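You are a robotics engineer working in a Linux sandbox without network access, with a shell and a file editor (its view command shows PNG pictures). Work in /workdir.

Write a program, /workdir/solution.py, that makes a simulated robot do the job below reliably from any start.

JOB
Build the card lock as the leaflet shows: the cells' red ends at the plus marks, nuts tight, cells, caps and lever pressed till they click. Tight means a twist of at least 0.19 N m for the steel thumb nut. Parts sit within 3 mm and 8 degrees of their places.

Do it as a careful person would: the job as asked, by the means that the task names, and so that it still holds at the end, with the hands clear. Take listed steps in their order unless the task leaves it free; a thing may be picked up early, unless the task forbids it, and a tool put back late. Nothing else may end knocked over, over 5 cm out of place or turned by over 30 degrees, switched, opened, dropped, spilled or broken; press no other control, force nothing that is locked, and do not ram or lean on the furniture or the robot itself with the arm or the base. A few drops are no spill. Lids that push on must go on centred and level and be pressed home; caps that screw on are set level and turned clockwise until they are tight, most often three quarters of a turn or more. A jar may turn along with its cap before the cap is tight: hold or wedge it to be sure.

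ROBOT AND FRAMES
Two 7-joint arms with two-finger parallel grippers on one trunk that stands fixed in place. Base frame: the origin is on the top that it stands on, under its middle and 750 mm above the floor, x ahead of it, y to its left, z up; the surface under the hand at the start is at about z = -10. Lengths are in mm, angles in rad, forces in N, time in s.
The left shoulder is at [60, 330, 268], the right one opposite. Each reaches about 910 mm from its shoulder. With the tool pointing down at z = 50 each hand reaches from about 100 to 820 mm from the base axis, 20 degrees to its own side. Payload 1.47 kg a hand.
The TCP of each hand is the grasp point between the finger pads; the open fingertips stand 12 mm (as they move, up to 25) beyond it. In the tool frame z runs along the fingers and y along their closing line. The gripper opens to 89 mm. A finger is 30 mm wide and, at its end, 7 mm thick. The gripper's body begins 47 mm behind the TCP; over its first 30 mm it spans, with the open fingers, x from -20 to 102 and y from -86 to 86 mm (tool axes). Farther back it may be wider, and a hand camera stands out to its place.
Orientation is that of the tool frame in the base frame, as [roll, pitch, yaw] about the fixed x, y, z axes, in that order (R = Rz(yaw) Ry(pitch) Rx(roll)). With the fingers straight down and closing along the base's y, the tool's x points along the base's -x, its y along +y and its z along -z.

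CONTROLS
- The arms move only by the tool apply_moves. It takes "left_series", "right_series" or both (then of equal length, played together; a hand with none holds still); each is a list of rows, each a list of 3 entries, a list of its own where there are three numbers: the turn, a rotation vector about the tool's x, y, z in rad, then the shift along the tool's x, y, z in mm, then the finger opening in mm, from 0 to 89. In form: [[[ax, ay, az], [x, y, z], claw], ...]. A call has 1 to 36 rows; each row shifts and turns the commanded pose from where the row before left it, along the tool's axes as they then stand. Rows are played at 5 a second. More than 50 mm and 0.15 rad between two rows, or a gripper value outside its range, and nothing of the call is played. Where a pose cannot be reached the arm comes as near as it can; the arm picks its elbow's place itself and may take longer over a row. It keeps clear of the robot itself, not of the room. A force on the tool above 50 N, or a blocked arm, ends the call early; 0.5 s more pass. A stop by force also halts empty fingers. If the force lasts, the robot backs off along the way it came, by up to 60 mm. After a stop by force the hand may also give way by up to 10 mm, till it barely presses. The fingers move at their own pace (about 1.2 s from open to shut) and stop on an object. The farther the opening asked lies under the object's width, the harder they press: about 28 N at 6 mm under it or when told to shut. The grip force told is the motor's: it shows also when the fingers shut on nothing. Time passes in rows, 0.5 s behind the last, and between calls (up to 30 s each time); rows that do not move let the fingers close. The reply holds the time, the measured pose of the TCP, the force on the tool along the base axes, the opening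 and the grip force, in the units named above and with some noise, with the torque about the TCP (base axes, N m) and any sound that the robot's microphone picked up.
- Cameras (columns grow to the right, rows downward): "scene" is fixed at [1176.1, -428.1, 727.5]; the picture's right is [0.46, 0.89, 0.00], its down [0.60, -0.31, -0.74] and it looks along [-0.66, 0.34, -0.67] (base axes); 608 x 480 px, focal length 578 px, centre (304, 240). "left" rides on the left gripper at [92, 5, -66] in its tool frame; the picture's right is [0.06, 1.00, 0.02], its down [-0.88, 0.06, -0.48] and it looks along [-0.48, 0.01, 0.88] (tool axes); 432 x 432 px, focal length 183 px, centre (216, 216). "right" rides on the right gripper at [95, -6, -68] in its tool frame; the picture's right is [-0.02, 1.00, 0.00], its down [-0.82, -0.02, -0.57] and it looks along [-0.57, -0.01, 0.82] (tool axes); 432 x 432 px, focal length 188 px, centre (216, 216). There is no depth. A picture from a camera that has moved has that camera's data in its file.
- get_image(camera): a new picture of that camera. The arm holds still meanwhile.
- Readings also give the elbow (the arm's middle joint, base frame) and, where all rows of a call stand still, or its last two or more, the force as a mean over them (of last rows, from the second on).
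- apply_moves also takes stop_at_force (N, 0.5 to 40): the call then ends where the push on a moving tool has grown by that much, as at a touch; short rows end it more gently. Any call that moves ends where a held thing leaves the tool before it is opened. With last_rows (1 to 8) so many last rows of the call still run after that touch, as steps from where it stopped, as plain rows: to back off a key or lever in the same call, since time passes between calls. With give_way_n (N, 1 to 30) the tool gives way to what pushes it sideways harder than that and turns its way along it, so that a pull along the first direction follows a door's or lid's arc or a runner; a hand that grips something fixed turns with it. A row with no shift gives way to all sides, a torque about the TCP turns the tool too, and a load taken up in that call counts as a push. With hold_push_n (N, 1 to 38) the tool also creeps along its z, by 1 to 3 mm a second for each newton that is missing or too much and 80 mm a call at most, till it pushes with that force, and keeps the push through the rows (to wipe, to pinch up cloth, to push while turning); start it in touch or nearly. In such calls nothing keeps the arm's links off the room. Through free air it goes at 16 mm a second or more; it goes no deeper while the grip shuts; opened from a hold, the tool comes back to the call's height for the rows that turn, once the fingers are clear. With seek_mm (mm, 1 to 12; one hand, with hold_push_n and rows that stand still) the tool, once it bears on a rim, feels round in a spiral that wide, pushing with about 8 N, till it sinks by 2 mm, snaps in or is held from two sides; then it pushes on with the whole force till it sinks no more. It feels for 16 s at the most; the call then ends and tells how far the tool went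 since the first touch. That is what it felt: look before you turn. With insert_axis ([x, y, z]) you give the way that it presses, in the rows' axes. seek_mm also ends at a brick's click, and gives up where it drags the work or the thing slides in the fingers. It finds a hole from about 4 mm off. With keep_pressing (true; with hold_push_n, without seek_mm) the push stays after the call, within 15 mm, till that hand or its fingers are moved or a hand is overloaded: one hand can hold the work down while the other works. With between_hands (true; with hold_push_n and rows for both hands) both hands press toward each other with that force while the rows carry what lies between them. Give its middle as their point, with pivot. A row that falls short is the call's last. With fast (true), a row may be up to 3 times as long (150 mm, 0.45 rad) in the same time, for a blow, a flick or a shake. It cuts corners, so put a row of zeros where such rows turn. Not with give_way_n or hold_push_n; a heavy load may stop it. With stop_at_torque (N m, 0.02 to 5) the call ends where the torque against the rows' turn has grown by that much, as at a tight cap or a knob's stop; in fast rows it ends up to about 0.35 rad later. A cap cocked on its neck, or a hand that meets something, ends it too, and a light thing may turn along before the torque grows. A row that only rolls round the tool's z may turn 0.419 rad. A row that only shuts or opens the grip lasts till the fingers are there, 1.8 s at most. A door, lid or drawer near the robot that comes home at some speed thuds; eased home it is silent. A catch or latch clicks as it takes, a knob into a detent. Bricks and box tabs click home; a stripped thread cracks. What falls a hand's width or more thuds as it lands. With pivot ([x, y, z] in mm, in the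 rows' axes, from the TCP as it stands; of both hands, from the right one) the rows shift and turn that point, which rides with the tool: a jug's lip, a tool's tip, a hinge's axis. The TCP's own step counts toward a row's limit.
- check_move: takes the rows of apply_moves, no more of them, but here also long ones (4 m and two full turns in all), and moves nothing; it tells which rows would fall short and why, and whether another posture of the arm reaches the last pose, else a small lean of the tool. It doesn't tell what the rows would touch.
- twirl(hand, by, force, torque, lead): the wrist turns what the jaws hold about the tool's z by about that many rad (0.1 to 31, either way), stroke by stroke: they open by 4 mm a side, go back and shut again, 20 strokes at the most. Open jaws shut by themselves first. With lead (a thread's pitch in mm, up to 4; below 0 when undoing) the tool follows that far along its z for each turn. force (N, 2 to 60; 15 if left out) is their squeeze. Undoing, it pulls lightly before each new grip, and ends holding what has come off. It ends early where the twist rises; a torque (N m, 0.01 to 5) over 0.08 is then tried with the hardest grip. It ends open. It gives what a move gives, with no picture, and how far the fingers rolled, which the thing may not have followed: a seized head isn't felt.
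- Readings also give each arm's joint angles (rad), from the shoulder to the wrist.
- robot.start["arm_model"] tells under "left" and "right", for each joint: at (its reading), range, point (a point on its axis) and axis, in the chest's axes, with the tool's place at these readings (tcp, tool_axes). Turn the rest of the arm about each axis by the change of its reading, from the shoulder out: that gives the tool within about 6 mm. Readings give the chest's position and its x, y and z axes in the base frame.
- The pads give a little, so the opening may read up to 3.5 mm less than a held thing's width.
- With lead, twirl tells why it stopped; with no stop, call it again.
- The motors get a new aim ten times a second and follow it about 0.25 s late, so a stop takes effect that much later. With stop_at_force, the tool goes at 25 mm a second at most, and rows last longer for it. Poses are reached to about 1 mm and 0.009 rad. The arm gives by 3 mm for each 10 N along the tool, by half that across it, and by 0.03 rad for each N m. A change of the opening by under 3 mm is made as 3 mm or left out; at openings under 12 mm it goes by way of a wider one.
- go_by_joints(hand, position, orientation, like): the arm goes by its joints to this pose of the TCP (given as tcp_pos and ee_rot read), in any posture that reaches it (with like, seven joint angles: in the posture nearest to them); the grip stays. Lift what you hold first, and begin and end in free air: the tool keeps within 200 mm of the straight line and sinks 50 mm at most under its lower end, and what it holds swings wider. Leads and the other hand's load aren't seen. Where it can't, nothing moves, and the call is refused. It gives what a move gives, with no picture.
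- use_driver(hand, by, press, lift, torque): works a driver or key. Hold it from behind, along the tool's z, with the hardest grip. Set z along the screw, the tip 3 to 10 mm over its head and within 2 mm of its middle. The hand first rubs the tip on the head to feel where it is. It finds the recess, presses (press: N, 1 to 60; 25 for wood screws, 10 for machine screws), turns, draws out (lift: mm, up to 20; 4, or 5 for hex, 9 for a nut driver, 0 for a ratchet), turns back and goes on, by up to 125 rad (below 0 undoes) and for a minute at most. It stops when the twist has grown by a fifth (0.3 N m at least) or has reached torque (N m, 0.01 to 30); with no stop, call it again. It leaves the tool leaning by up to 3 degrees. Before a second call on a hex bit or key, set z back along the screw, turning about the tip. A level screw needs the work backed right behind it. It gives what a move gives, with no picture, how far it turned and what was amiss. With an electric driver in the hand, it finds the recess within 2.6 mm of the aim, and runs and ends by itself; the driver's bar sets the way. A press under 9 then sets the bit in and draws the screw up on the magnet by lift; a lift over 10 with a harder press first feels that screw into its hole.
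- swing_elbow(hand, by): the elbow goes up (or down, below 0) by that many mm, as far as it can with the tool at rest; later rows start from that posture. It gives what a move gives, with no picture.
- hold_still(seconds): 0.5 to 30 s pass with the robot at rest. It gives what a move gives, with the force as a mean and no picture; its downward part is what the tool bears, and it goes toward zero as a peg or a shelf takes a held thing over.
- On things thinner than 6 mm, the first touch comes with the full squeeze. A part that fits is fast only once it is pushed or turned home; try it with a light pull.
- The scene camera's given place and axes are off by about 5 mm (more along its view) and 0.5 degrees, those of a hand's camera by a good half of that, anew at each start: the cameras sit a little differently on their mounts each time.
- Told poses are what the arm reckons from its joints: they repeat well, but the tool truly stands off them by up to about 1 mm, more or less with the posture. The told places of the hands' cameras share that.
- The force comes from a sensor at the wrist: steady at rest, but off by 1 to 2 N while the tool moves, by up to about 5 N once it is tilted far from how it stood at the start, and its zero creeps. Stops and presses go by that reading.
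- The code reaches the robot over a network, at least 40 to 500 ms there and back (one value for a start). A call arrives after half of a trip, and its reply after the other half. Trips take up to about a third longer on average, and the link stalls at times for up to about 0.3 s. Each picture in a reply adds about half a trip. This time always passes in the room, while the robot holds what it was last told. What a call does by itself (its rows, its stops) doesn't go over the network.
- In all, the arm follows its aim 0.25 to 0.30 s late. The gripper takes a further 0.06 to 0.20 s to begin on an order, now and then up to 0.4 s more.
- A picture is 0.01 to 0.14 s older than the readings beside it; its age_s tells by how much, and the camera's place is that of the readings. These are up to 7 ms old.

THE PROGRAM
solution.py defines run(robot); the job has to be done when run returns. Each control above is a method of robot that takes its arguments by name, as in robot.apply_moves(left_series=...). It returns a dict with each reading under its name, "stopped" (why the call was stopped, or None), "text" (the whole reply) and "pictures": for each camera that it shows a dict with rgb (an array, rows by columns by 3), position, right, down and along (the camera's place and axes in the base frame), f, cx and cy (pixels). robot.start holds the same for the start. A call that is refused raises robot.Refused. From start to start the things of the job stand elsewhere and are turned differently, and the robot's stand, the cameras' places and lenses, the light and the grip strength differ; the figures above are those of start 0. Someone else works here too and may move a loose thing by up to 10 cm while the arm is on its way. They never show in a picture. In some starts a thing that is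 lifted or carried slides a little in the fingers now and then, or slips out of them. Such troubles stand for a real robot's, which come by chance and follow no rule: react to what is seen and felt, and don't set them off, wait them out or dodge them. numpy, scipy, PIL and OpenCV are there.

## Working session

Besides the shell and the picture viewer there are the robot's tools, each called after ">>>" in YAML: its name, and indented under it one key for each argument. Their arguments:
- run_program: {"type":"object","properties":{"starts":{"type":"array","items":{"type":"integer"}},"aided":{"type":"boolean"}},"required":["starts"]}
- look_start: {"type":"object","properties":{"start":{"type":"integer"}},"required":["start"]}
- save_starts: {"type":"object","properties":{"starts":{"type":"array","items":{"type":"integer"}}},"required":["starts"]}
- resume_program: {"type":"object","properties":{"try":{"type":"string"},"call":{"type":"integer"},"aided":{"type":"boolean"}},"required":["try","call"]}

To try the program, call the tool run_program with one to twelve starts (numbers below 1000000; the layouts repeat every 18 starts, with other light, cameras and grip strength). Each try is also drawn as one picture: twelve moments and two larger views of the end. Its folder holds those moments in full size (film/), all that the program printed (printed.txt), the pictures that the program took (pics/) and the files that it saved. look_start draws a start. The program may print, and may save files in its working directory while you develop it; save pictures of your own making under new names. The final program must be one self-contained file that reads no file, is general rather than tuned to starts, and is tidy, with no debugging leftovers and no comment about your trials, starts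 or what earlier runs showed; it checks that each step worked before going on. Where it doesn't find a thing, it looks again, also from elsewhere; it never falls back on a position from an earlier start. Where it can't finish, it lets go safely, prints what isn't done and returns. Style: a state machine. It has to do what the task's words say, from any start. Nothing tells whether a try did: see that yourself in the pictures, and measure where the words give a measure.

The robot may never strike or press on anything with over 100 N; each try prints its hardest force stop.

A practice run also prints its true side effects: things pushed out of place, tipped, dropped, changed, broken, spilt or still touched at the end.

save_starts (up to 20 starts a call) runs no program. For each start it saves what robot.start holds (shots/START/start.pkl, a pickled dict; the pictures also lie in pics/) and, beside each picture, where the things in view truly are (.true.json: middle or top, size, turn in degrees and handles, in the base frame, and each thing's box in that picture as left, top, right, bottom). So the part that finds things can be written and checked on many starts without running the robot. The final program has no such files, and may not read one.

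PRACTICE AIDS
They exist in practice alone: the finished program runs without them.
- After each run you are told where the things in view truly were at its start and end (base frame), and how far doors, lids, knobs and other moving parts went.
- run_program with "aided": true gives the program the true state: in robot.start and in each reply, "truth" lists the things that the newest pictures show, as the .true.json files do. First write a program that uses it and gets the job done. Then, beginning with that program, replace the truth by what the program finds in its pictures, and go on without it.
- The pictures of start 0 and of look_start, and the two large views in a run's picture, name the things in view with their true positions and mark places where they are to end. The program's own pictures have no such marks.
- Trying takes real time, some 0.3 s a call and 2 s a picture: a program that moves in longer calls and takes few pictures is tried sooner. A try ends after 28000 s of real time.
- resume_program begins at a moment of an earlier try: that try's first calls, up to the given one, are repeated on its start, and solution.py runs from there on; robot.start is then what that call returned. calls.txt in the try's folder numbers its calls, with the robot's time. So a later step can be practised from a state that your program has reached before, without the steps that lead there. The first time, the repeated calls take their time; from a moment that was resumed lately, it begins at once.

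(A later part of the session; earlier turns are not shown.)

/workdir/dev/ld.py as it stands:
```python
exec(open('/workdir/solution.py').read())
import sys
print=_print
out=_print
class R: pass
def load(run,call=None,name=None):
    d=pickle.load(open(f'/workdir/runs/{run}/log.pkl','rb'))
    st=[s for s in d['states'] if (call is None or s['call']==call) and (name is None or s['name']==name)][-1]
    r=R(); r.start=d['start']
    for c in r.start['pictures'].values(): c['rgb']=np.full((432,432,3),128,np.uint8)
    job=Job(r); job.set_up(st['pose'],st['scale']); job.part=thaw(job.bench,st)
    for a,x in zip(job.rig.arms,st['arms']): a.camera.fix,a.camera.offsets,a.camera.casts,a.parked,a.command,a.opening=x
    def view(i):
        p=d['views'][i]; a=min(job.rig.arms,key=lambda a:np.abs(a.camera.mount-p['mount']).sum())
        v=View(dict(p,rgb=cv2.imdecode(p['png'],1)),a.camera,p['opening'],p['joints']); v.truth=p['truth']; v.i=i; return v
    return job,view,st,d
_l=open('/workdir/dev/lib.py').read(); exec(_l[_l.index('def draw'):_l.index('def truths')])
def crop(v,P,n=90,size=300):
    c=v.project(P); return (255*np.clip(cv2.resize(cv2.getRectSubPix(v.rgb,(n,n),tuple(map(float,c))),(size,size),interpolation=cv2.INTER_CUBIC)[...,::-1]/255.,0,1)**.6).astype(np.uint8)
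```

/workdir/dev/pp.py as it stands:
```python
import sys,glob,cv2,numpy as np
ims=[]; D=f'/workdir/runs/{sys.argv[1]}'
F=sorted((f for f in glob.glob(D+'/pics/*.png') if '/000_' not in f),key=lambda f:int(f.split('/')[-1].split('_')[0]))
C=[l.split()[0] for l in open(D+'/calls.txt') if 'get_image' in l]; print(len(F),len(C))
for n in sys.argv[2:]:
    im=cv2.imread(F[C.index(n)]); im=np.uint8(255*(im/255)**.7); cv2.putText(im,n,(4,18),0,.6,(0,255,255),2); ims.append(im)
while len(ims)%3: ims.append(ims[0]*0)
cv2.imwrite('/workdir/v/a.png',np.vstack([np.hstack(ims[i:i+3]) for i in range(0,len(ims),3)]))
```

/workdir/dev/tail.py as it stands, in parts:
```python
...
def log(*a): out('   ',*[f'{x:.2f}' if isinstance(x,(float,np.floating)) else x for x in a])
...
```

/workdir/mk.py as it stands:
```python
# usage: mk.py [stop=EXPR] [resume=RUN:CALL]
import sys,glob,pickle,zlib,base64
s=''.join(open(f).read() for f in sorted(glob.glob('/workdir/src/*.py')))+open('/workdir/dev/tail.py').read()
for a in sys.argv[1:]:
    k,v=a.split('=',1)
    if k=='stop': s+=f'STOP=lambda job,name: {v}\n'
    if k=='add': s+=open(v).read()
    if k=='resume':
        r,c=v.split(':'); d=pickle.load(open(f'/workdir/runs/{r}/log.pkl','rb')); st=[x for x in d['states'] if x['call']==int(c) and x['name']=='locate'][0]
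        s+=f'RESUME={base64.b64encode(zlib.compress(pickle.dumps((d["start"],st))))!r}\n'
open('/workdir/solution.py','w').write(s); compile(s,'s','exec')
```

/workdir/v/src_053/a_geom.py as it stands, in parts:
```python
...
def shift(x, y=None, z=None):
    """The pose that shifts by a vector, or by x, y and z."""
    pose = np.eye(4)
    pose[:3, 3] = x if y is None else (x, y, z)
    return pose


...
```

>>> resume_program:
  try: "054_start217"
  call: 1011
  aided: true

```text
start 217: the program ran to its end; ended at 2168 s after 273 calls; force stops 0; side effects: none; picture: runs/058_start217/film.png
truly, at the start (base frame, mm): spring cassette middle [330.0, -177.0, 19.0], turned -117.0 degrees; square spindle middle [487.0, -261.0, 37.0], turned -93.0 degrees; clutch motor middle [516.0, -65.0, 22.0], turned 135.0 degrees; reader circuit middle [434.0, -283.0, 19.0], turned 44.0 degrees; bronze lock cover middle [221.0, 34.0, 26.0], turned 103.0 degrees; lock cell middle [456.0, 340.0, 18.0], turned 106.0 degrees; lock cell middle [478.0, 246.0, 18.0], turned -94.0 degrees; lock cell middle [416.0, 338.0, 18.0], turned 90.0 degrees; lock cell middle [417.0, 254.0, 18.0], turned 90.0 degrees; steel thumb nut middle [342.0, 381.0, 18.0], turned -88.0 degrees; steel thumb nut middle [367.0, 227.0, 18.0], turned -68.0 degrees; round reader cap middle [179.0, 308.0, 9.0], turned 121.0 degrees; green signal lens middle [256.0, 356.0, 18.0], turned 152.0 degrees; door lever middle [194.0, -189.0, 20.0], turned 177.0 degrees; lock chassis middle [405.0, 40.0, 49.0], turned -90.0 degrees; card lock board middle [361.0, 39.0, 18.0], turned -90.0 degrees
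truly, at the end (base frame, mm): bronze lock cover middle [407.0, 37.0, 56.0], turned -90.0 degrees; steel thumb nut middle [407.0, -94.0, 78.0], turned 85.0 degrees; steel thumb nut middle [405.0, 167.0, 78.0], turned 171.0 degrees; round reader cap middle [407.0, 17.0, 75.0], turned -166.0 degrees; green signal lens middle [407.0, 57.0, 75.0], turned -70.0 degrees; door lever middle [363.0, -45.0, 60.0], turned -107.0 degrees; card lock board middle [361.0, 40.0, 18.0], turned -90.0 degrees; lock chassis middle [406.0, 36.0, 49.0], turned -90.0 degrees
[1185] Setback: the lever does not go into its seat.
[1284] END left 1 t 2167.8 MB 271
```

```bash
cd /workdir && export OMP_NUM_THREADS=1 && grep -E "^\[|SEAT|SOUND|Setback|lift|MOVE.*chassis" runs/058_start217/log.txt | tr -s ' ' | sed -E 's/ t[0-9]+ cpu[0-9]+ v[0-9]+//; s/ lever//' | cut -c1-100 | tr '\n' ';'; cat > /tmp/p.py <<'EOF'
exec(open('/workdir/dev/ld.py').read())
d=pickle.load(open('/workdir/runs/054_start217/log.pkl','rb'))
for st in d['states']:
    k=st['scale']/0.9286071112176312
    st['built']=[(n,shift((k-1)*T[:3,3])@T) for n,T in st['built']]
    print(st['call'],[T[:3,3] for n,T in st['built'] if n==7])
pickle.dump(d,open('/workdir/runs/054_start217/log.pkl','wb'))
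EOF
python /tmp/p.py && python mk.py resume=054_start217:1011 'stop=G["calls"]>1300'
```

```text
[1011] locate;[1071] judge; SEAT [6.12 1.97 1.68] 27.30 <m0.54 e0.55 p0.76 s0.93> False;[1071] choose_grasp;[1075] pick;[1080] straighten;[1085] push_home;[1091] fasten;[1091] press; SOUND 1097 apply_moves snap;[1098] inspect; SEAT [ 5.75 1.06 -0.53] 13.29 <m0.48 e0.52 p0.77 s0.79> True;[1106] choose_grasp;[1111] pick; TRUE-MOVE 1116 apply_moves chassis [406. 40. 49. 0.] -> [406. 36. 49. 0.]; SOUND 1116 apply_moves pop; lift True -5.56 -0.80;[1117] carry;[1122] insert;Setback: the does not go into its seat.;[1185] recover;[1185] put_aside;[1194] survey;[1284] take_stock;971 [array([99.19,  0.26, 33.92])]
1011 [array([99.19,  0.26, 33.92])]
```

>>> resume_program:
  try: "054_start217"
  call: 1011
  aided: true

```text
start 217: the program ran to its end; ended at 1938 s after 89 calls; force stops 0; side effects: none; picture: runs/059_start217/film.png
truly, at the start (base frame, mm): spring cassette middle [330.0, -177.0, 19.0], turned -117.0 degrees; square spindle middle [487.0, -261.0, 37.0], turned -93.0 degrees; clutch motor middle [516.0, -65.0, 22.0], turned 135.0 degrees; reader circuit middle [434.0, -283.0, 19.0], turned 44.0 degrees; bronze lock cover middle [221.0, 34.0, 26.0], turned 103.0 degrees; lock cell middle [456.0, 340.0, 18.0], turned 106.0 degrees; lock cell middle [478.0, 246.0, 18.0], turned -94.0 degrees; lock cell middle [416.0, 338.0, 18.0], turned 90.0 degrees; lock cell middle [417.0, 254.0, 18.0], turned 90.0 degrees; steel thumb nut middle [342.0, 381.0, 18.0], turned -88.0 degrees; steel thumb nut middle [367.0, 227.0, 18.0], turned -68.0 degrees; round reader cap middle [179.0, 308.0, 9.0], turned 121.0 degrees; green signal lens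 middle [256.0, 356.0, 18.0], turned 152.0 degrees; door lever middle [194.0, -189.0, 20.0], turned 177.0 degrees; lock chassis middle [405.0, 40.0, 49.0], turned -90.0 degrees; card lock board middle [361.0, 39.0, 18.0], turned -90.0 degrees
truly, at the end (base frame, mm): bronze lock cover middle [407.0, 41.0, 56.0], turned -90.0 degrees; steel thumb nut middle [407.0, -90.0, 78.0], turned 85.0 degrees; steel thumb nut middle [405.0, 170.0, 78.0], turned 171.0 degrees; round reader cap middle [407.0, 21.0, 75.0], turned -166.0 degrees; green signal lens middle [406.0, 60.0, 75.0], turned -70.0 degrees; door lever middle [359.0, -59.0, 93.0], turned -90.0 degrees
[1100] The lock is built.
[1100] END left 0 t 1937.6 MB 264
```

```bash
cd /workdir && export OMP_NUM_THREADS=1 && python final.py | grep -v UNDEFINED && cp solution.py v/final_060.py && cp -r src v/src_060 && diff v/final_053.py solution.py; grep -n -E "log\(|note\(|open\(|pickle|truth" solution.py
```

```text
unused globals []
unused methods []
unused attributes set()
2434 lines; long: []
1447a1448
> SLANTS = ((100, 0), (100, 70), (70, 70), (40, 60), (15, 30))
1579,1580c1580,1581
<         for aside, share, yaw in itertools.product((0, 70), (1, 0.5, 0), fan(8)):
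<             way = [shift(n * (100 * Z + aside * bearing(yaw, QUARTER))) @ swing(arm.aim, n * share * righting)
---
>         for (up, aside), share, yaw in itertools.product(SLANTS, (1, 0.5, 0), fan(8)):
>             way = [shift(n * (up * Z + aside * bearing(yaw, QUARTER))) @ swing(arm.aim, n * share * righting)
2176a2178
>         tare = arm.reading("ft_force")[2]
2186,2187c2188,2189
<         self.rig.clicks, self.tight = 0, False
<         if self.step.topples and self.errand == SEAT and self.at_seat(part) and arm.reaches(self.goal @ grasp.tool):
---
>         perched = self.step.topples and self.at_seat(part) and not self.fast
>         if perched and self.errand == SEAT and arm.reaches(self.goal @ grasp.tool):
2189,2191c2191
<         if arm.feel(20 * Z, 12, step=5) > 5:
<             arm.load = None
<             raise Setback(f"the {part.kind} does not come up")
---
>         self.lift(tare)
2193a2194,2203
> 
>     def lift(self, tare):
>         """Lifts the load. One that has clicked in askew is pulled off, but set back if the lock hangs on it."""
>         arm, start, pulls = self.arm, self.arm.aim, self.rig.clicks > 0 and self.at_seat(self.part)
>         left = arm.feel(20 * Z, PUSHES[-1] if pulls else 12, step=5)
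>         if left > 5 or pulls and tare - arm.reading("ft_force")[2] > 4:
>             arm.follow(start, step=4)
>             arm.load = None
>             raise Setback(f"the {self.part.kind} does not come up")
>         self.rig.clicks, self.tight = 0, False
467:    levels = np.log(image + 20)
487:    tints = np.log(pixels[(pixels.min(1) > 50) & (pixels.max(1) < 250)])
501:    levels = np.log(image + 100).astype(np.float32)
1832:    shades = np.log(sample(view.rgb, view.project(spots)[None]).mean(2) + 20)
```

>>> run_program:
  starts: [222,223,224,225,226,227,235,238]

```text
start 222: the program ran to its end; ended at 2601 s after 1275 calls; force stops 0; side effects: none; picture: runs/060_start222/film.png
truly, at the start (base frame, mm): spring cassette middle [281.0, 323.0, 10.0], turned 74.0 degrees; square spindle middle [406.0, -284.0, 28.0], turned -121.0 degrees; clutch motor middle [468.0, -72.0, 13.0], turned 99.0 degrees; reader circuit middle [283.0, -334.0, 10.0], turned -33.0 degrees; bronze lock cover middle [255.0, 14.0, 17.0], turned -110.0 degrees; lock cell middle [469.0, 289.0, 9.0], turned 70.0 degrees; lock cell middle [457.0, 190.0, 9.0], turned -90.0 degrees; lock cell middle [428.0, 281.0, 9.0], turned 84.0 degrees; lock cell middle [395.0, 191.0, 9.0], turned -102.0 degrees; steel thumb nut middle [387.0, 328.0, 10.0], turned -16.0 degrees; steel thumb nut middle [330.0, 242.0, 10.0], turned -125.0 degrees; round reader cap middle [472.0, -184.0, 9.0], turned 102.0 degrees; green signal lens middle [147.0, -46.0, -2.0], turned -79.0 degrees; door lever middle [245.0, -258.0, 13.0], turned -33.0 degrees; lock chassis middle [382.0, -9.0, 40.0], turned -96.0 degrees; card lock leaflet middle [633.0, 18.0, 116.0], turned -96.0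 degrees
truly, at the end (base frame, mm): bronze lock cover middle [383.0, -9.0, 46.0], turned -97.0 degrees; steel thumb nut middle [368.0, -136.0, 68.0], turned -159.0 degrees; steel thumb nut middle [397.0, 118.0, 68.0], turned 114.0 degrees; round reader cap middle [381.0, -28.0, 65.0], turned -85.0 degrees; green signal lens middle [386.0, 11.0, 65.0], turned 16.0 degrees; door lever middle [326.0, -100.0, 84.0], turned -97.0 degrees
Setback: the left hand did not arrive: stopped in row 8 (left hand): the held thing left the tool; the commanded pose is now the measured one.
Setback: the right hand did not arrive: stopped in row 2 (right hand): the held thing left the tool; the commanded pose is now the measured one.
Setback: the spindle does not go into its seat.
The lock is built.

start 223: the program ran to its end; ended at 2161 s after 1013 calls; force stops 0; side effects: none; picture: runs/060_start223/film.png
truly, at the start (base frame, mm): spring cassette middle [523.0, -185.0, 13.0], turned 166.0 degrees; square spindle middle [474.0, -326.0, 31.0], turned -95.0 degrees; clutch motor middle [341.0, -177.0, 16.0], turned -7.0 degrees; reader circuit middle [343.0, -306.0, 13.0], turned 135.0 degrees; bronze lock cover middle [193.0, -21.0, 15.0], turned 92.0 degrees; lock cell middle [469.0, 255.0, 12.0], turned 79.0 degrees; lock cell middle [479.0, 140.0, 12.0], turned -67.0 degrees; lock cell middle [434.0, 267.0, 12.0], turned 89.0 degrees; lock cell middle [432.0, 178.0, 12.0], turned 100.0 degrees; steel thumb nut middle [352.0, 183.0, 13.0], turned 138.0 degrees; steel thumb nut middle [392.0, 145.0, 13.0], turned 122.0 degrees; round reader cap middle [272.0, 245.0, 12.0], turned -92.0 degrees; green signal lens middle [327.0, 146.0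, 12.0], turned 38.0 degrees; door lever middle [213.0, -242.0, 14.0], turned 165.0 degrees; lock chassis middle [423.0, -45.0, 43.0], turned -89.0 degrees; card lock board middle [379.0, -46.0, 13.0], turned -89.0 degrees
truly, at the end (base frame, mm): bronze lock cover middle [420.0, -45.0, 50.0], turned -90.0 degrees; steel thumb nut middle [418.0, -173.0, 72.0], turned 127.0 degrees; steel thumb nut middle [421.0, 83.0, 72.0], turned 86.0 degrees; round reader cap middle [420.0, -65.0, 68.0], turned 23.0 degrees; green signal lens middle [420.0, -26.0, 68.0], turned 103.0 degrees; door lever middle [372.0, -143.0, 87.0], turned -90.0 degrees
The lock is built.

start 224: the program ran to its end; ended at 1969 s after 1045 calls; force stops 0; side effects: none; picture: runs/060_start224/film.png
truly, at the start (base frame, mm): spring cassette middle [385.0, -224.0, 13.0], turned 105.0 degrees; square spindle middle [473.0, -277.0, 30.0], turned 4.0 degrees; clutch motor middle [364.0, -181.0, 15.0], turned 63.0 degrees; reader circuit middle [317.0, -281.0, 13.0], turned 20.0 degrees; bronze lock cover middle [288.0, 99.0, 19.0], turned -90.0 degrees; lock cell middle [485.0, 267.0, 12.0], turned 84.0 degrees; lock cell middle [482.0, 180.0, 12.0], turned -91.0 degrees; lock cell middle [454.0, 289.0, 12.0], turned 76.0 degrees; lock cell middle [443.0, 195.0, 12.0], turned 86.0 degrees; steel thumb nut middle [383.0, 234.0, 12.0], turned 86.0 degrees; steel thumb nut middle [360.0, 207.0, 12.0], turned 92.0 degrees; round reader cap middle [260.0, 370.0, 1.0], turned -22.0 degrees; green signal lens middle [194.0, 12.0, 1.0], turned 69.0 degrees; door lever middle [192.0, -261.0, 10.0], turned 123.0 degrees; lock chassis middle [416.0, -5.0, 41.0],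 turned -94.0 degrees; card lock board middle [374.0, -2.0, 12.0], turned -94.0 degrees
truly, at the end (base frame, mm): bronze lock cover middle [416.0, -6.0, 47.0], turned -94.0 degrees; steel thumb nut middle [406.0, -128.0, 69.0], turned 160.0 degrees; steel thumb nut middle [425.0, 117.0, 69.0], turned -6.0 degrees; round reader cap middle [415.0, -24.0, 65.0], turned 158.0 degrees; green signal lens middle [418.0, 13.0, 65.0], turned 158.0 degrees; door lever middle [364.0, -96.0, 83.0], turned -95.0 degrees
The lock is built.

start 225: the program ran to its end; ended at 1921 s after 959 calls; force stops 0; side effects: none; picture: runs/060_start225/film.png
truly, at the start (base frame, mm): spring cassette middle [500.0, -23.0, 17.0], turned 72.0 degrees; square spindle middle [434.0, -229.0, 34.0], turned -69.0 degrees; clutch motor middle [315.0, 19.0, 19.0], turned 41.0 degrees; reader circuit middle [359.0, -268.0, 17.0], turned -120.0 degrees; bronze lock cover middle [205.0, 184.0, 23.0], turned 81.0 degrees; lock cell middle [489.0, 322.0, 16.0], turned 85.0 degrees; lock cell middle [483.0, 230.0, 16.0], turned -99.0 degrees; lock cell middle [417.0, 347.0, 16.0], turned 81.0 degrees; lock cell middle [410.0, 259.0, 16.0], turned 84.0 degrees; steel thumb nut middle [343.0, 333.0, 16.0], turned -141.0 degrees; steel thumb nut middle [344.0, 250.0, 16.0], turned 138.0 degrees; round reader cap middle [300.0, 404.0, 7.0], turned -170.0 degrees; green signal lens middle [163.0, 22.0, 4.0], turned -142.0 degrees; door lever middle [152.0, -189.0, 14.0], turned -158.0 degrees; lock chassis middle [394.0, 41.0, 46.0], turned -95.0 degrees; card lock board middle [351.0, 45.0, 16.0], turned -95.0 degrees
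truly, at the end (base frame, mm): bronze lock cover middle [393.0, 41.0, 52.0], turned -95.0 degrees; steel thumb nut middle [382.0, -85.0, 74.0], turned -156.0 degrees; round reader cap middle [392.0, 22.0, 71.0], turned 96.0 degrees; green signal lens middle [395.0, 60.0, 71.0], turned 148.0 degrees; door lever middle [339.0, -50.0, 89.0], turned -96.0 degrees
The lock is built.

start 226: the program ran to its end; ended at 1982 s after 977 calls; force stops 0; side effects: none; picture: runs/060_start226/film.png
truly, at the start (base frame, mm): spring cassette middle [450.0, -168.0, 16.0], turned 169.0 degrees; square spindle middle [500.0, -204.0, 32.0], turned -173.0 degrees; clutch motor middle [334.0, 72.0, 18.0], turned -31.0 degrees; reader circuit middle [515.0, -282.0, 11.0], turned 9.0 degrees; bronze lock cover middle [274.0, 42.0, 22.0], turned -88.0 degrees; lock cell middle [458.0, 345.0, 15.0], turned 88.0 degrees; lock cell middle [463.0, 259.0, 15.0], turned -86.0 degrees; lock cell middle [377.0, 343.0, 15.0], turned 86.0 degrees; lock cell middle [387.0, 247.0, 15.0], turned -89.0 degrees; steel thumb nut middle [338.0, 356.0, 15.0], turned -95.0 degrees; steel thumb nut middle [336.0, 243.0, 15.0], turned 176.0 degrees; round reader cap middle [264.0, 393.0, 3.0], turned 74.0 degrees; green signal lens middle [180.0, 196.0, 3.0], turned -100.0 degrees; door lever middle [295.0, -176.0, 18.0], turned -40.0 degrees; lock chassis middle [410.0, 52.0, 44.0], turned -86.0 degrees; card lock board middle [368.0, 49.0, 15.0], turned -86.0 degrees
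truly, at the end (base frame, mm): bronze lock cover middle [411.0, 52.0, 50.0], turned -86.0 degrees; steel thumb nut middle [421.0, -70.0, 71.0], turned -2.0 degrees; steel thumb nut middle [401.0, 175.0, 71.0], turned 111.0 degrees; round reader cap middle [413.0, 33.0, 68.0], turned -104.0 degrees; green signal lens middle [410.0, 71.0, 68.0], turned -162.0 degrees; door lever middle [373.0, -44.0, 86.0], turned -86.0 degrees
Setback: the right hand did not arrive: stopped in row 7 (right hand): the held thing left the tool; the commanded pose is now the measured one.
The lock is built.

start 227: the program ran to its end; ended at 2309 s after 1035 calls; force stops 0; side effects: none; picture: runs/060_start227/film.png
truly, at the start (base frame, mm): spring cassette middle [194.0, 423.0, 11.0], turned -109.0 degrees; square spindle middle [450.0, -199.0, 29.0], turned -1.0 degrees; clutch motor middle [349.0, -89.0, 14.0], turned 171.0 degrees; reader circuit middle [425.0, -224.0, 11.0], turned -81.0 degrees; bronze lock cover middle [235.0, 93.0, 18.0], turned 96.0 degrees; lock cell middle [419.0, 407.0, 10.0], turned 96.0 degrees; lock cell middle [428.0, 324.0, 10.0], turned -84.0 degrees; lock cell middle [341.0, 393.0, 10.0], turned -88.0 degrees; lock cell middle [371.0, 334.0, 10.0], turned 92.0 degrees; steel thumb nut middle [269.0, 456.0, -1.0], turned 124.0 degrees; steel thumb nut middle [280.0, 278.0, 11.0], turned 67.0 degrees; round reader cap middle [472.0, 153.0, 10.0], turned 136.0 degrees; door lever middle [200.0, -144.0, 13.0], turned -179.0 degrees; lock chassis middle [377.0, 107.0, 41.0], turned -84.0 degrees; card lock board middle [333.0, 103.0, 11.0], turned -84.0 degrees; card lock leaflet middle [635.0, 63.0, 115.0], turned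 -85.0 degrees
truly, at the end (base frame, mm): bronze lock cover middle [377.0, 108.0, 48.0], turned -84.0 degrees; steel thumb nut middle [364.0, 236.0, 70.0], turned 165.0 degrees; steel thumb nut middle [390.0, -20.0, 70.0], turned 49.0 degrees; round reader cap middle [379.0, 88.0, 66.0], turned 6.0 degrees; green signal lens middle [375.0, 127.0, 66.0], turned 88.0 degrees; door lever middle [340.0, 5.0, 85.0], turned -84.0 degrees
Setback: the fingers do not get at the lens.
The lock is built.

start 235: the program ran to its end; ended at 2162 s after 1005 calls; force stops 0; side effects: none; picture: runs/060_start235/film.png
truly, at the start (base frame, mm): spring cassette middle [330.0, -177.0, 19.0], turned -117.0 degrees; square spindle middle [487.0, -261.0, 37.0], turned -93.0 degrees; clutch motor middle [516.0, -65.0, 22.0], turned 135.0 degrees; reader circuit middle [434.0, -283.0, 19.0], turned 44.0 degrees; bronze lock cover middle [221.0, 34.0, 26.0], turned 103.0 degrees; lock cell middle [456.0, 340.0, 18.0], turned 106.0 degrees; lock cell middle [478.0, 246.0, 18.0], turned -94.0 degrees; lock cell middle [416.0, 338.0, 18.0], turned 90.0 degrees; lock cell middle [417.0, 254.0, 18.0], turned 90.0 degrees; steel thumb nut middle [342.0, 381.0, 18.0], turned -88.0 degrees; steel thumb nut middle [367.0, 227.0, 18.0], turned -68.0 degrees; round reader cap middle [179.0, 308.0, 9.0], turned 121.0 degrees; green signal lens middle [256.0, 356.0, 18.0], turned 152.0 degrees; door lever middle [194.0, -189.0, 20.0], turned 177.0 degrees; lock chassis middle [405.0, 40.0, 49.0], turned -90.0 degrees; card lock board middle [361.0, 39.0, 18.0], turned -90.0 degrees
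truly, at the end (base frame, mm): bronze lock cover middle [405.0, 40.0, 56.0], turned -90.0 degrees; steel thumb nut middle [407.0, -91.0, 78.0], turned 4.0 degrees; steel thumb nut middle [404.0, 170.0, 78.0], turned -151.0 degrees; round reader cap middle [405.0, 21.0, 75.0], turned -165.0 degrees; green signal lens middle [405.0, 60.0, 75.0], turned -98.0 degrees; door lever middle [358.0, -59.0, 93.0], turned -89.0 degrees
The lock is built.

start 238: the program ran to its end; ended at 2047 s after 1002 calls; force stops 0; side effects: none; picture: runs/060_start238/film.png
truly, at the start (base frame, mm): spring cassette middle [431.0, -81.0, 16.0], turned 93.0 degrees; square spindle middle [415.0, -212.0, 33.0], turned -101.0 degrees; clutch motor middle [448.0, 61.0, 19.0], turned -32.0 degrees; reader circuit middle [338.0, -270.0, 12.0], turned -22.0 degrees; bronze lock cover middle [221.0, 32.0, 23.0], turned 93.0 degrees; lock cell middle [439.0, 346.0, 15.0], turned 88.0 degrees; lock cell middle [418.0, 266.0, 15.0], turned -108.0 degrees; lock cell middle [367.0, 343.0, 15.0], turned 92.0 degrees; lock cell middle [381.0, 268.0, 15.0], turned 88.0 degrees; steel thumb nut middle [340.0, 405.0, 7.0], turned 81.0 degrees; steel thumb nut middle [322.0, 271.0, 16.0], turned 89.0 degrees; round reader cap middle [198.0, 370.0, 15.0], turned 127.0 degrees; green signal lens middle [113.0, 207.0, 4.0], turned -166.0 degrees; door lever middle [140.0, -218.0, 14.0], turned -136.0 degrees; lock chassis middle [363.0, 69.0, 45.0], turned -92.0 degrees; card lock leaflet middle [611.0, 50.0, 127.0], turned -93.0 degrees
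truly, at the end (base frame, mm): bronze lock cover middle [364.0, 70.0, 51.0], turned -92.0 degrees; steel thumb nut middle [360.0, -52.0, 72.0], turned -57.0 degrees; steel thumb nut middle [367.0, 192.0, 72.0], turned 0.0 degrees; round reader cap middle [363.0, 52.0, 68.0], turned 170.0 degrees; green signal lens middle [365.0, 89.0, 68.0], turned 148.0 degrees; door lever middle [317.0, -21.0, 86.0], turned -92.0 degrees
The lock is built.
```

```bash
cd /workdir && export OMP_NUM_THREADS=1 && cmp solution.py v/final_060.py && echo same && python dev/chk.py 060 222:383,-9,46,-96.7 223:420,-45,50,-90.5 224:416,-6,47,-94.3 225:393,41,52,-95 226:411,52,50,-85.5 227:377,108,48,-84.2 235:405,40,56,-89.5 238:364,70,51,-91.7 && cp v/a.png v/b.png && python dev/pp.py 060_start225 $(grep get_image runs/060_start225/calls.txt | awk '{print $1}' | tail -36 | awk 'NR%4==1')
```

```text
same
158 158
```

View /workdir/v/b.png

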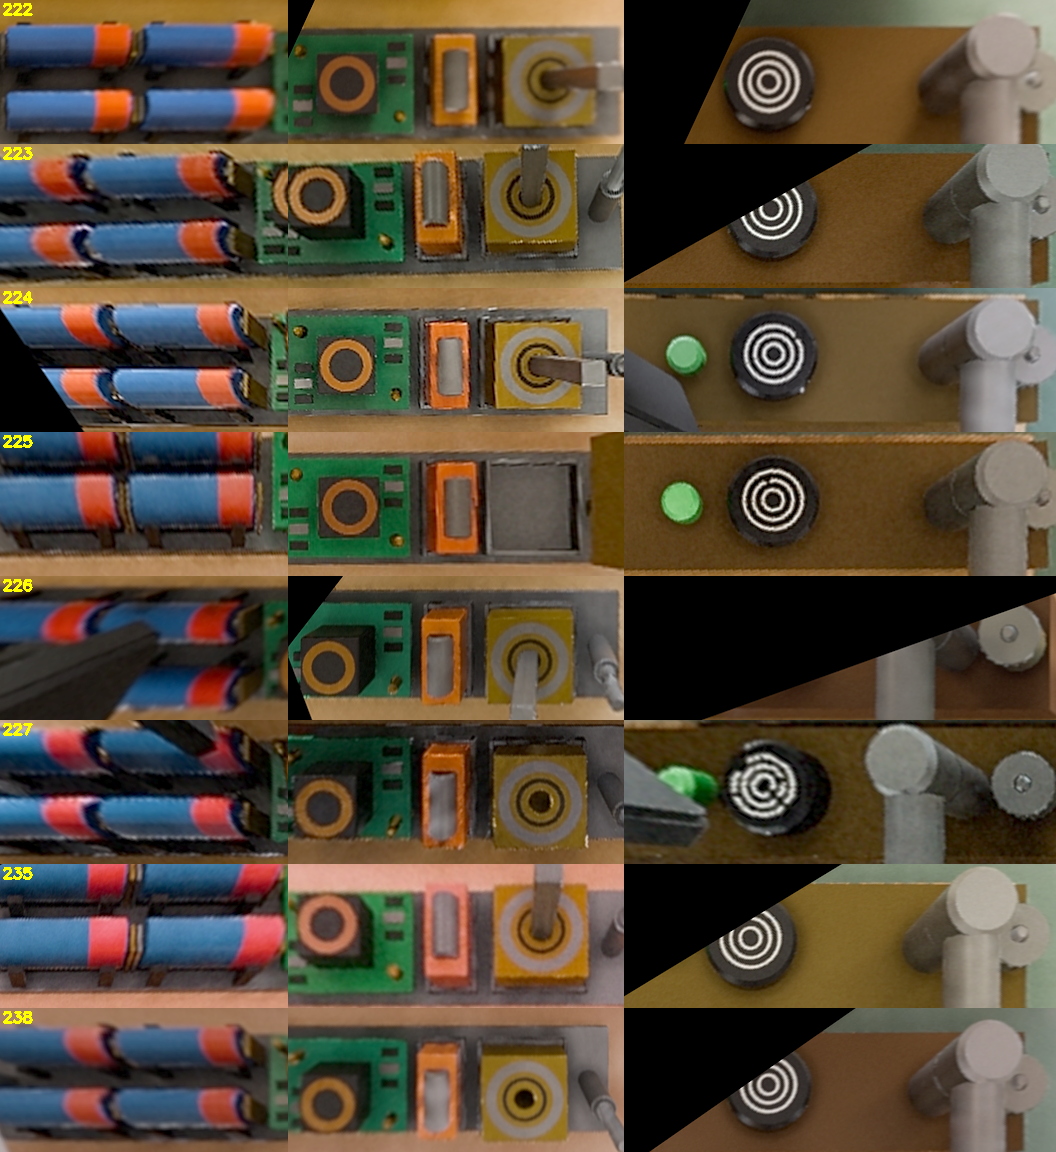

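View /workdir/v/a.png

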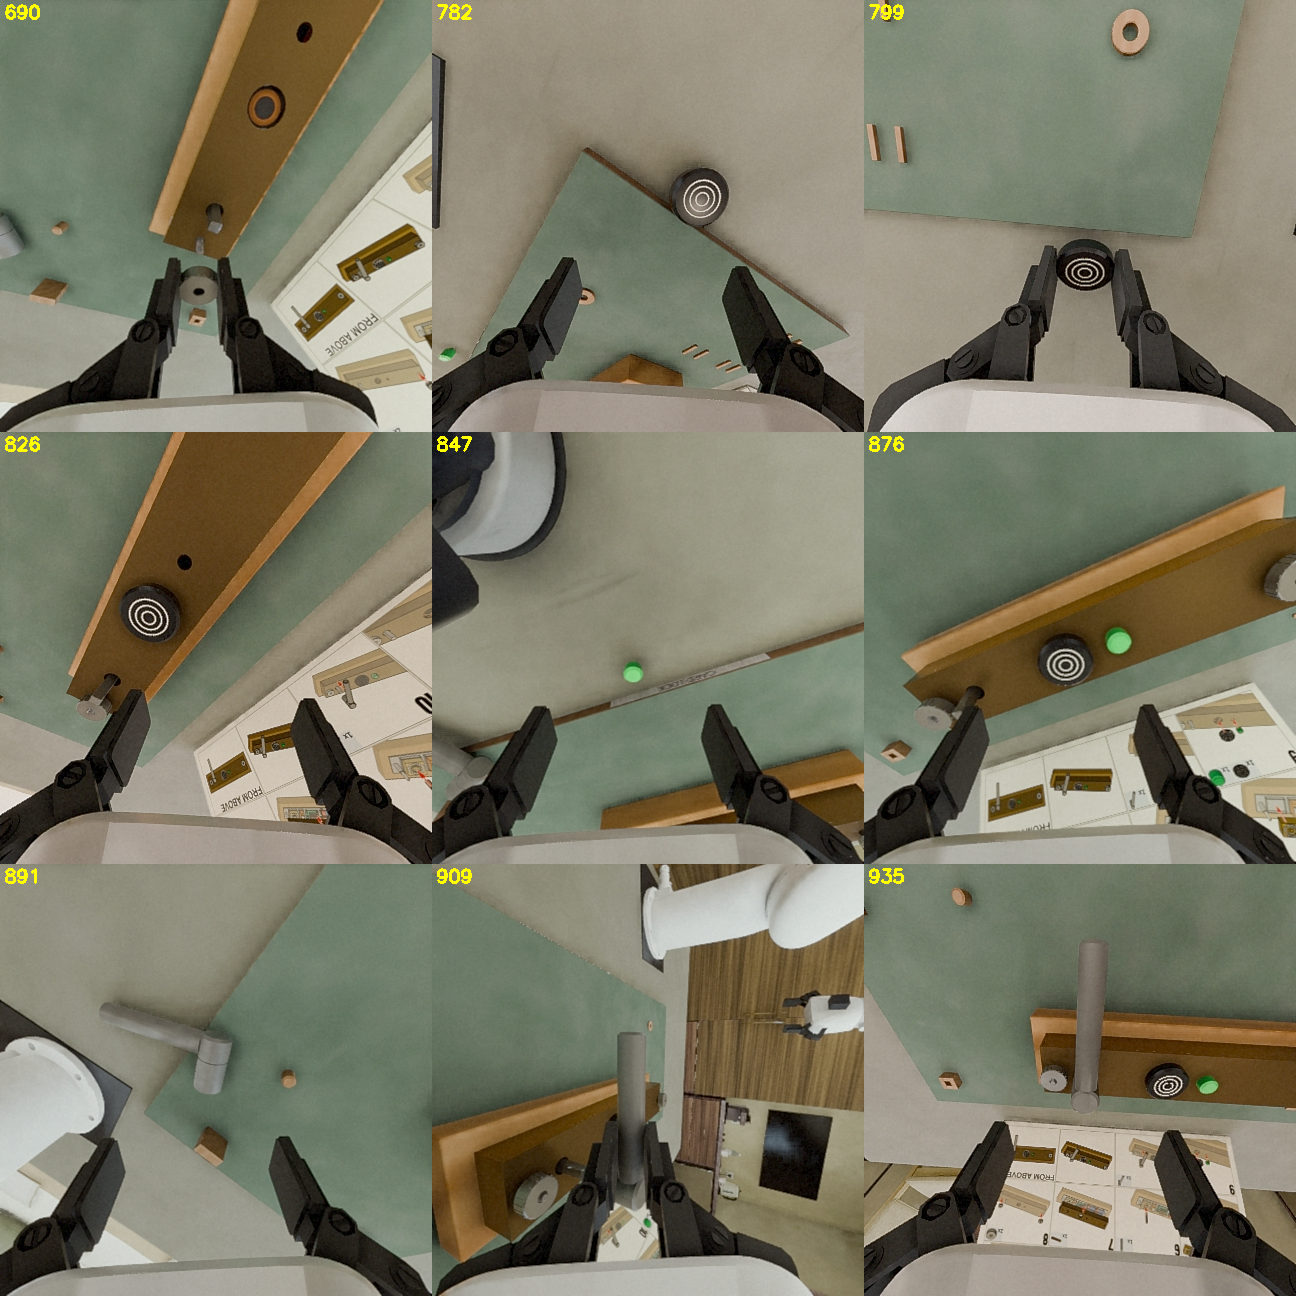

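>>> run_program:
  starts: [228,229,230,231,232,233,234,236]

```text
start 228: the program ran to its end; ended at 2088 s after 981 calls; force stops 0; side effects: none; picture: runs/061_start228/film.png
truly, at the start (base frame, mm): spring cassette middle [206.0, 231.0, 12.0], turned -179.0 degrees; square spindle middle [486.0, -277.0, 29.0], turned 172.0 degrees; clutch motor middle [453.0, -223.0, 15.0], turned 12.0 degrees; reader circuit middle [372.0, -318.0, 12.0], turned 68.0 degrees; bronze lock cover middle [192.0, -28.0, 19.0], turned 89.0 degrees; lock cell middle [425.0, 268.0, 11.0], turned 95.0 degrees; lock cell middle [409.0, 197.0, 11.0], turned -83.0 degrees; lock cell middle [370.0, 272.0, 11.0], turned 88.0 degrees; lock cell middle [375.0, 183.0, 11.0], turned 95.0 degrees; steel thumb nut middle [305.0, 333.0, 0.0], turned -107.0 degrees; steel thumb nut middle [309.0, 186.0, 12.0], turned -17.0 degrees; round reader cap middle [336.0, -227.0, 11.0], turned -85.0 degrees; door lever middle [267.0, -281.0, 15.0], turned 162.0 degrees; card lock leaflet middle [623.0, 31.0, 125.0], turned -90.0 degrees; lock chassis middle [381.0, -21.0, 41.0], turned -85.0 degrees; card lock board middle [339.0, -25.0, 12.0], turned -85.0 degrees
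truly, at the end (base frame, mm): bronze lock cover middle [381.0, -21.0, 47.0], turned -85.0 degrees; steel thumb nut middle [392.0, -144.0, 68.0], turned -178.0 degrees; steel thumb nut middle [370.0, 103.0, 68.0], turned 50.0 degrees; round reader cap middle [382.0, -40.0, 65.0], turned 105.0 degrees; green signal lens middle [379.0, -2.0, 65.0], turned 5.0 degrees; door lever middle [343.0, -119.0, 83.0], turned -85.0 degrees
The lock is built.

start 229: the program ran to its end; ended at 2545 s after 1499 calls; force stops 0; side effects: none; picture: runs/061_start229/film.png
truly, at the start (base frame, mm): spring cassette middle [492.0, -235.0, 18.0], turned -3.0 degrees; square spindle middle [468.0, -311.0, 34.0], turned -28.0 degrees; clutch motor middle [489.0, -79.0, 20.0], turned 95.0 degrees; reader circuit middle [373.0, -357.0, 13.0], turned -135.0 degrees; bronze lock cover middle [188.0, -163.0, 19.0], turned -93.0 degrees; lock cell middle [485.0, 259.0, 17.0], turned 79.0 degrees; lock cell middle [452.0, 195.0, 17.0], turned -87.0 degrees; lock cell middle [395.0, 248.0, 17.0], turned 97.0 degrees; lock cell middle [413.0, 188.0, 17.0], turned -84.0 degrees; steel thumb nut middle [359.0, 324.0, 10.0], turned 39.0 degrees; steel thumb nut middle [363.0, 203.0, 17.0], turned 29.0 degrees; round reader cap middle [296.0, 347.0, 6.0], turned 57.0 degrees; green signal lens middle [283.0, 149.0, 17.0], turned 114.0 degrees; door lever middle [288.0, -269.0, 20.0], turned 154.0 degrees; lock chassis middle [408.0, -11.0, 46.0], turned -88.0 degrees; card lock board middle [366.0, -13.0, 17.0], turned -88.0 degrees
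truly, at the end (base frame, mm): spring cassette middle [408.0, -104.0, 51.0], turned 2.0 degrees; square spindle middle [412.0, -104.0, 65.0], turned 3.0 degrees; clutch motor middle [410.0, -69.0, 51.0], turned -87.0 degrees; reader circuit middle [408.0, -29.0, 52.0], turned -87.0 degrees; bronze lock cover middle [188.0, -163.0, 19.0], turned -93.0 degrees; lock cell middle [417.0, 78.0, 49.0], turned -88.0 degrees; lock cell middle [392.0, 77.0, 49.0], turned -88.0 degrees; lock cell middle [419.0, 26.0, 49.0], turned -88.0 degrees; lock cell middle [394.0, 25.0, 49.0], turned -88.0 degrees; steel thumb nut middle [359.0, 324.0, 10.0], turned 39.0 degrees; steel thumb nut middle [363.0, 203.0, 17.0], turned 29.0 degrees; round reader cap middle [296.0, 347.0, 6.0], turned 57.0 degrees; green signal lens middle [283.0, 149.0, 17.0], turned 114.0 degrees; door lever middle [288.0, -269.0, 20.0], turned 154.0 degrees
Setback: the spindle is not where it was seen.
Setback: the fingers do not get at the spindle.
Setback: the fingers do not get at the spindle.
Setback: the fingers do not get at the spindle.
Setback: there is no grasp on the spindle.
Setback: the fingers do not get at the spindle.
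Not done: spindle, cover, nut, nut, cap, lens, lever.

start 230: the program ran to its end; ended at 2254 s after 1028 calls; force stops 0; side effects: none; picture: runs/061_start230/film.png
truly, at the start (base frame, mm): spring cassette middle [253.0, 236.0, 14.0], turned 30.0 degrees; square spindle middle [500.0, -305.0, 31.0], turned -176.0 degrees; clutch motor middle [501.0, -29.0, 17.0], turned -129.0 degrees; reader circuit middle [374.0, -382.0, 3.0], turned -87.0 degrees; bronze lock cover middle [282.0, -33.0, 20.0], turned -86.0 degrees; lock cell middle [441.0, 258.0, 13.0], turned 98.0 degrees; lock cell middle [443.0, 181.0, 13.0], turned -92.0 degrees; lock cell middle [402.0, 257.0, 13.0], turned -85.0 degrees; lock cell middle [410.0, 173.0, 13.0], turned 96.0 degrees; steel thumb nut middle [284.0, 279.0, 14.0], turned 141.0 degrees; steel thumb nut middle [316.0, 158.0, 14.0], turned -48.0 degrees; round reader cap middle [518.0, 49.0, 13.0], turned -11.0 degrees; green signal lens middle [199.0, -135.0, 2.0], turned -106.0 degrees; door lever middle [289.0, -255.0, 16.0], turned 108.0 degrees; lock chassis middle [416.0, -21.0, 42.0], turned -85.0 degrees; card lock board middle [374.0, -24.0, 14.0], turned -85.0 degrees
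truly, at the end (base frame, mm): bronze lock cover middle [416.0, -22.0, 48.0], turned -85.0 degrees; steel thumb nut middle [405.0, 100.0, 69.0], turned 133.0 degrees; steel thumb nut middle [427.0, -141.0, 69.0], turned -132.0 degrees; round reader cap middle [417.0, -40.0, 66.0], turned -11.0 degrees; green signal lens middle [414.0, -3.0, 66.0], turned -79.0 degrees; door lever middle [380.0, -114.0, 83.0], turned -90.0 degrees
Setback: the right hand did not arrive: stopped in row 6 (right hand): the held thing left the tool; the commanded pose is now the measured one.
The lock is built.

start 231: the program ran to its end; ended at 2108 s after 1001 calls; force stops 0; side effects: none; picture: runs/061_start231/film.png
truly, at the start (base frame, mm): spring cassette middle [501.0, -33.0, 13.0], turned 50.0 degrees; square spindle middle [415.0, -248.0, 33.0], turned 137.0 degrees; clutch motor middle [406.0, -181.0, 19.0], turned 160.0 degrees; reader circuit middle [342.0, -299.0, 12.0], turned -77.0 degrees; bronze lock cover middle [172.0, 103.0, 20.0], turned 71.0 degrees; lock cell middle [467.0, 328.0, 15.0], turned -85.0 degrees; lock cell middle [465.0, 254.0, 15.0], turned -94.0 degrees; lock cell middle [413.0, 305.0, 15.0], turned 89.0 degrees; lock cell middle [407.0, 242.0, 15.0], turned 87.0 degrees; steel thumb nut middle [390.0, 407.0, 4.0], turned 24.0 degrees; steel thumb nut middle [362.0, 226.0, 16.0], turned -159.0 degrees; round reader cap middle [259.0, 327.0, 15.0], turned -22.0 degrees; green signal lens middle [219.0, 354.0, 15.0], turned 106.0 degrees; door lever middle [231.0, -181.0, 18.0], turned 20.0 degrees; lock chassis middle [384.0, 44.0, 44.0], turned -93.0 degrees; card lock leaflet middle [646.0, 85.0, 123.0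], turned -93.0 degrees
truly, at the end (base frame, mm): bronze lock cover middle [385.0, 43.0, 50.0], turned -93.0 degrees; steel thumb nut middle [379.0, -78.0, 71.0], turned -29.0 degrees; steel thumb nut middle [391.0, 165.0, 71.0], turned -82.0 degrees; round reader cap middle [384.0, 25.0, 68.0], turned -179.0 degrees; green signal lens middle [386.0, 62.0, 68.0], turned 35.0 degrees; door lever middle [336.0, -47.0, 86.0], turned -93.0 degrees
The lock is built.

start 232: the program ran to its end; ended at 2242 s after 977 calls; force stops 0; side effects: none; picture: runs/061_start232/film.png
truly, at the start (base frame, mm): spring cassette middle [509.0, 205.0, 7.0], turned 1.0 degrees; square spindle middle [443.0, -235.0, 28.0], turned -73.0 degrees; clutch motor middle [443.0, -128.0, 14.0], turned 36.0 degrees; reader circuit middle [316.0, -209.0, 12.0], turned -156.0 degrees; bronze lock cover middle [257.0, 62.0, 18.0], turned 91.0 degrees; lock cell middle [453.0, 354.0, 11.0], turned 84.0 degrees; lock cell middle [453.0, 267.0, 11.0], turned -88.0 degrees; lock cell middle [396.0, 330.0, 11.0], turned -91.0 degrees; lock cell middle [381.0, 255.0, 11.0], turned 103.0 degrees; steel thumb nut middle [349.0, 333.0, 11.0], turned -79.0 degrees; steel thumb nut middle [345.0, 280.0, 11.0], turned 79.0 degrees; round reader cap middle [159.0, 415.0, 0.0], turned 179.0 degrees; green signal lens middle [199.0, 94.0, 11.0], turned 58.0 degrees; door lever middle [191.0, -115.0, 11.0], turned -172.0 degrees; lock chassis middle [391.0, 66.0, 40.0], turned -88.0 degrees; card lock board middle [350.0, 64.0, 11.0], turned -88.0 degrees
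truly, at the end (base frame, mm): bronze lock cover middle [391.0, 66.0, 46.0], turned -88.0 degrees; steel thumb nut middle [394.0, -56.0, 67.0], turned -126.0 degrees; steel thumb nut middle [387.0, 187.0, 67.0], turned 169.0 degrees; round reader cap middle [391.0, 47.0, 64.0], turned 85.0 degrees; green signal lens middle [390.0, 84.0, 64.0], turned 60.0 degrees; door lever middle [350.0, -29.0, 81.0], turned -87.0 degrees
The lock is built.

start 233: the program ran to its end; ended at 1882 s after 1001 calls; force stops 0; side effects: none; picture: runs/061_start233/film.png
truly, at the start (base frame, mm): spring cassette middle [389.0, -228.0, 10.0], turned 41.0 degrees; square spindle middle [420.0, -335.0, 27.0], turned -24.0 degrees; clutch motor middle [498.0, 3.0, 13.0], turned -63.0 degrees; reader circuit middle [315.0, -316.0, 10.0], turned 30.0 degrees; bronze lock cover middle [190.0, -69.0, 15.0], turned -85.0 degrees; lock cell middle [525.0, 236.0, 9.0], turned 90.0 degrees; lock cell middle [498.0, 162.0, 9.0], turned -95.0 degrees; lock cell middle [465.0, 239.0, 9.0], turned 83.0 degrees; lock cell middle [441.0, 168.0, 9.0], turned 82.0 degrees; steel thumb nut middle [431.0, 294.0, 10.0], turned -9.0 degrees; steel thumb nut middle [370.0, 208.0, 10.0], turned 106.0 degrees; round reader cap middle [305.0, 332.0, -3.0], turned 125.0 degrees; green signal lens middle [332.0, 227.0, 9.0], turned 63.0 degrees; door lever middle [255.0, -274.0, 25.0], turned -5.0 degrees; lock chassis middle [408.0, -38.0, 40.0], turned -95.0 degrees; card lock board middle [364.0, -34.0, 10.0], turned -95.0 degrees
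truly, at the end (base frame, mm): bronze lock cover middle [408.0, -39.0, 46.0], turned -95.0 degrees; steel thumb nut middle [396.0, -164.0, 68.0], turned -169.0 degrees; round reader cap middle [406.0, -58.0, 64.0], turned 76.0 degrees; green signal lens middle [409.0, -20.0, 64.0], turned -53.0 degrees; door lever middle [352.0, -131.0, 83.0], turned -95.0 degrees
The lock is built.

start 234: the program ran to its end; ended at 2370 s after 998 calls; force stops 0; side effects: none; picture: runs/061_start234/film.png
truly, at the start (base frame, mm): spring cassette middle [290.0, -158.0, 10.0], turned 70.0 degrees; square spindle middle [859.0, 107.0, 28.0], turned -176.0 degrees; clutch motor middle [502.0, 132.0, 13.0], turned 29.0 degrees; reader circuit middle [829.0, 37.0, 10.0], turned 35.0 degrees; bronze lock cover middle [618.0, -135.0, 17.0], turned 155.0 degrees; lock cell middle [268.0, 76.0, 9.0], turned 11.0 degrees; lock cell middle [337.0, 106.0, 9.0], turned 180.0 degrees; lock cell middle [274.0, 43.0, 9.0], turned -177.0 degrees; lock cell middle [357.0, 47.0, 9.0], turned -177.0 degrees; steel thumb nut middle [306.0, -28.0, 10.0], turned -69.0 degrees; steel thumb nut middle [363.0, -18.0, 10.0], turned -21.0 degrees; round reader cap middle [632.0, 140.0, 9.0], turned 72.0 degrees; green signal lens middle [384.0, -151.0, 9.0], turned -6.0 degrees; door lever middle [862.0, -80.0, 13.0], turned -55.0 degrees; card lock leaflet middle [581.0, 300.0, 120.0], turned 3.0 degrees; lock chassis middle [568.0, 45.0, 40.0], turned 3.0 degrees
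truly, at the end (base frame, mm): bronze lock cover middle [569.0, 45.0, 46.0], turned 3.0 degrees; steel thumb nut middle [697.0, 52.0, 68.0], turned 85.0 degrees; steel thumb nut middle [441.0, 39.0, 68.0], turned 36.0 degrees; round reader cap middle [589.0, 46.0, 65.0], turned 80.0 degrees; green signal lens middle [550.0, 44.0, 65.0], turned -42.0 degrees; door lever middle [670.0, 3.0, 84.0], turned 4.0 degrees
The lock is built.

start 236: the program ran to its end; ended at 1980 s after 966 calls; force stops 0; side effects: none; picture: runs/061_start236/film.png
truly, at the start (base frame, mm): spring cassette middle [483.0, -30.0, 19.0], turned -83.0 degrees; square spindle middle [456.0, -380.0, 37.0], turned -83.0 degrees; clutch motor middle [492.0, -227.0, 22.0], turned 48.0 degrees; reader circuit middle [500.0, -334.0, 19.0], turned 55.0 degrees; bronze lock cover middle [287.0, -112.0, 26.0], turned 87.0 degrees; lock cell middle [432.0, 194.0, 18.0], turned 82.0 degrees; lock cell middle [445.0, 97.0, 18.0], turned -79.0 degrees; lock cell middle [380.0, 176.0, 18.0], turned 94.0 degrees; lock cell middle [378.0, 105.0, 18.0], turned 75.0 degrees; steel thumb nut middle [301.0, 179.0, 19.0], turned 150.0 degrees; steel thumb nut middle [323.0, 128.0, 19.0], turned -171.0 degrees; round reader cap middle [203.0, 222.0, 18.0], turned 157.0 degrees; green signal lens middle [152.0, 70.0, 6.0], turned 135.0 degrees; door lever middle [187.0, -342.0, 17.0], turned -116.0 degrees; lock chassis middle [401.0, -107.0, 49.0], turned -87.0 degrees; card lock board middle [357.0, -109.0, 19.0], turned -87.0 degrees
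truly, at the end (base frame, mm): bronze lock cover middle [401.0, -106.0, 55.0], turned -87.0 degrees; steel thumb nut middle [394.0, 21.0, 77.0], turned 25.0 degrees; steel thumb nut middle [409.0, -234.0, 77.0], turned 135.0 degrees; round reader cap middle [402.0, -126.0, 74.0], turned 160.0 degrees; green signal lens middle [400.0, -87.0, 74.0], turned 97.0 degrees; door lever middle [359.0, -206.0, 92.0], turned -88.0 degrees
The lock is built.
```

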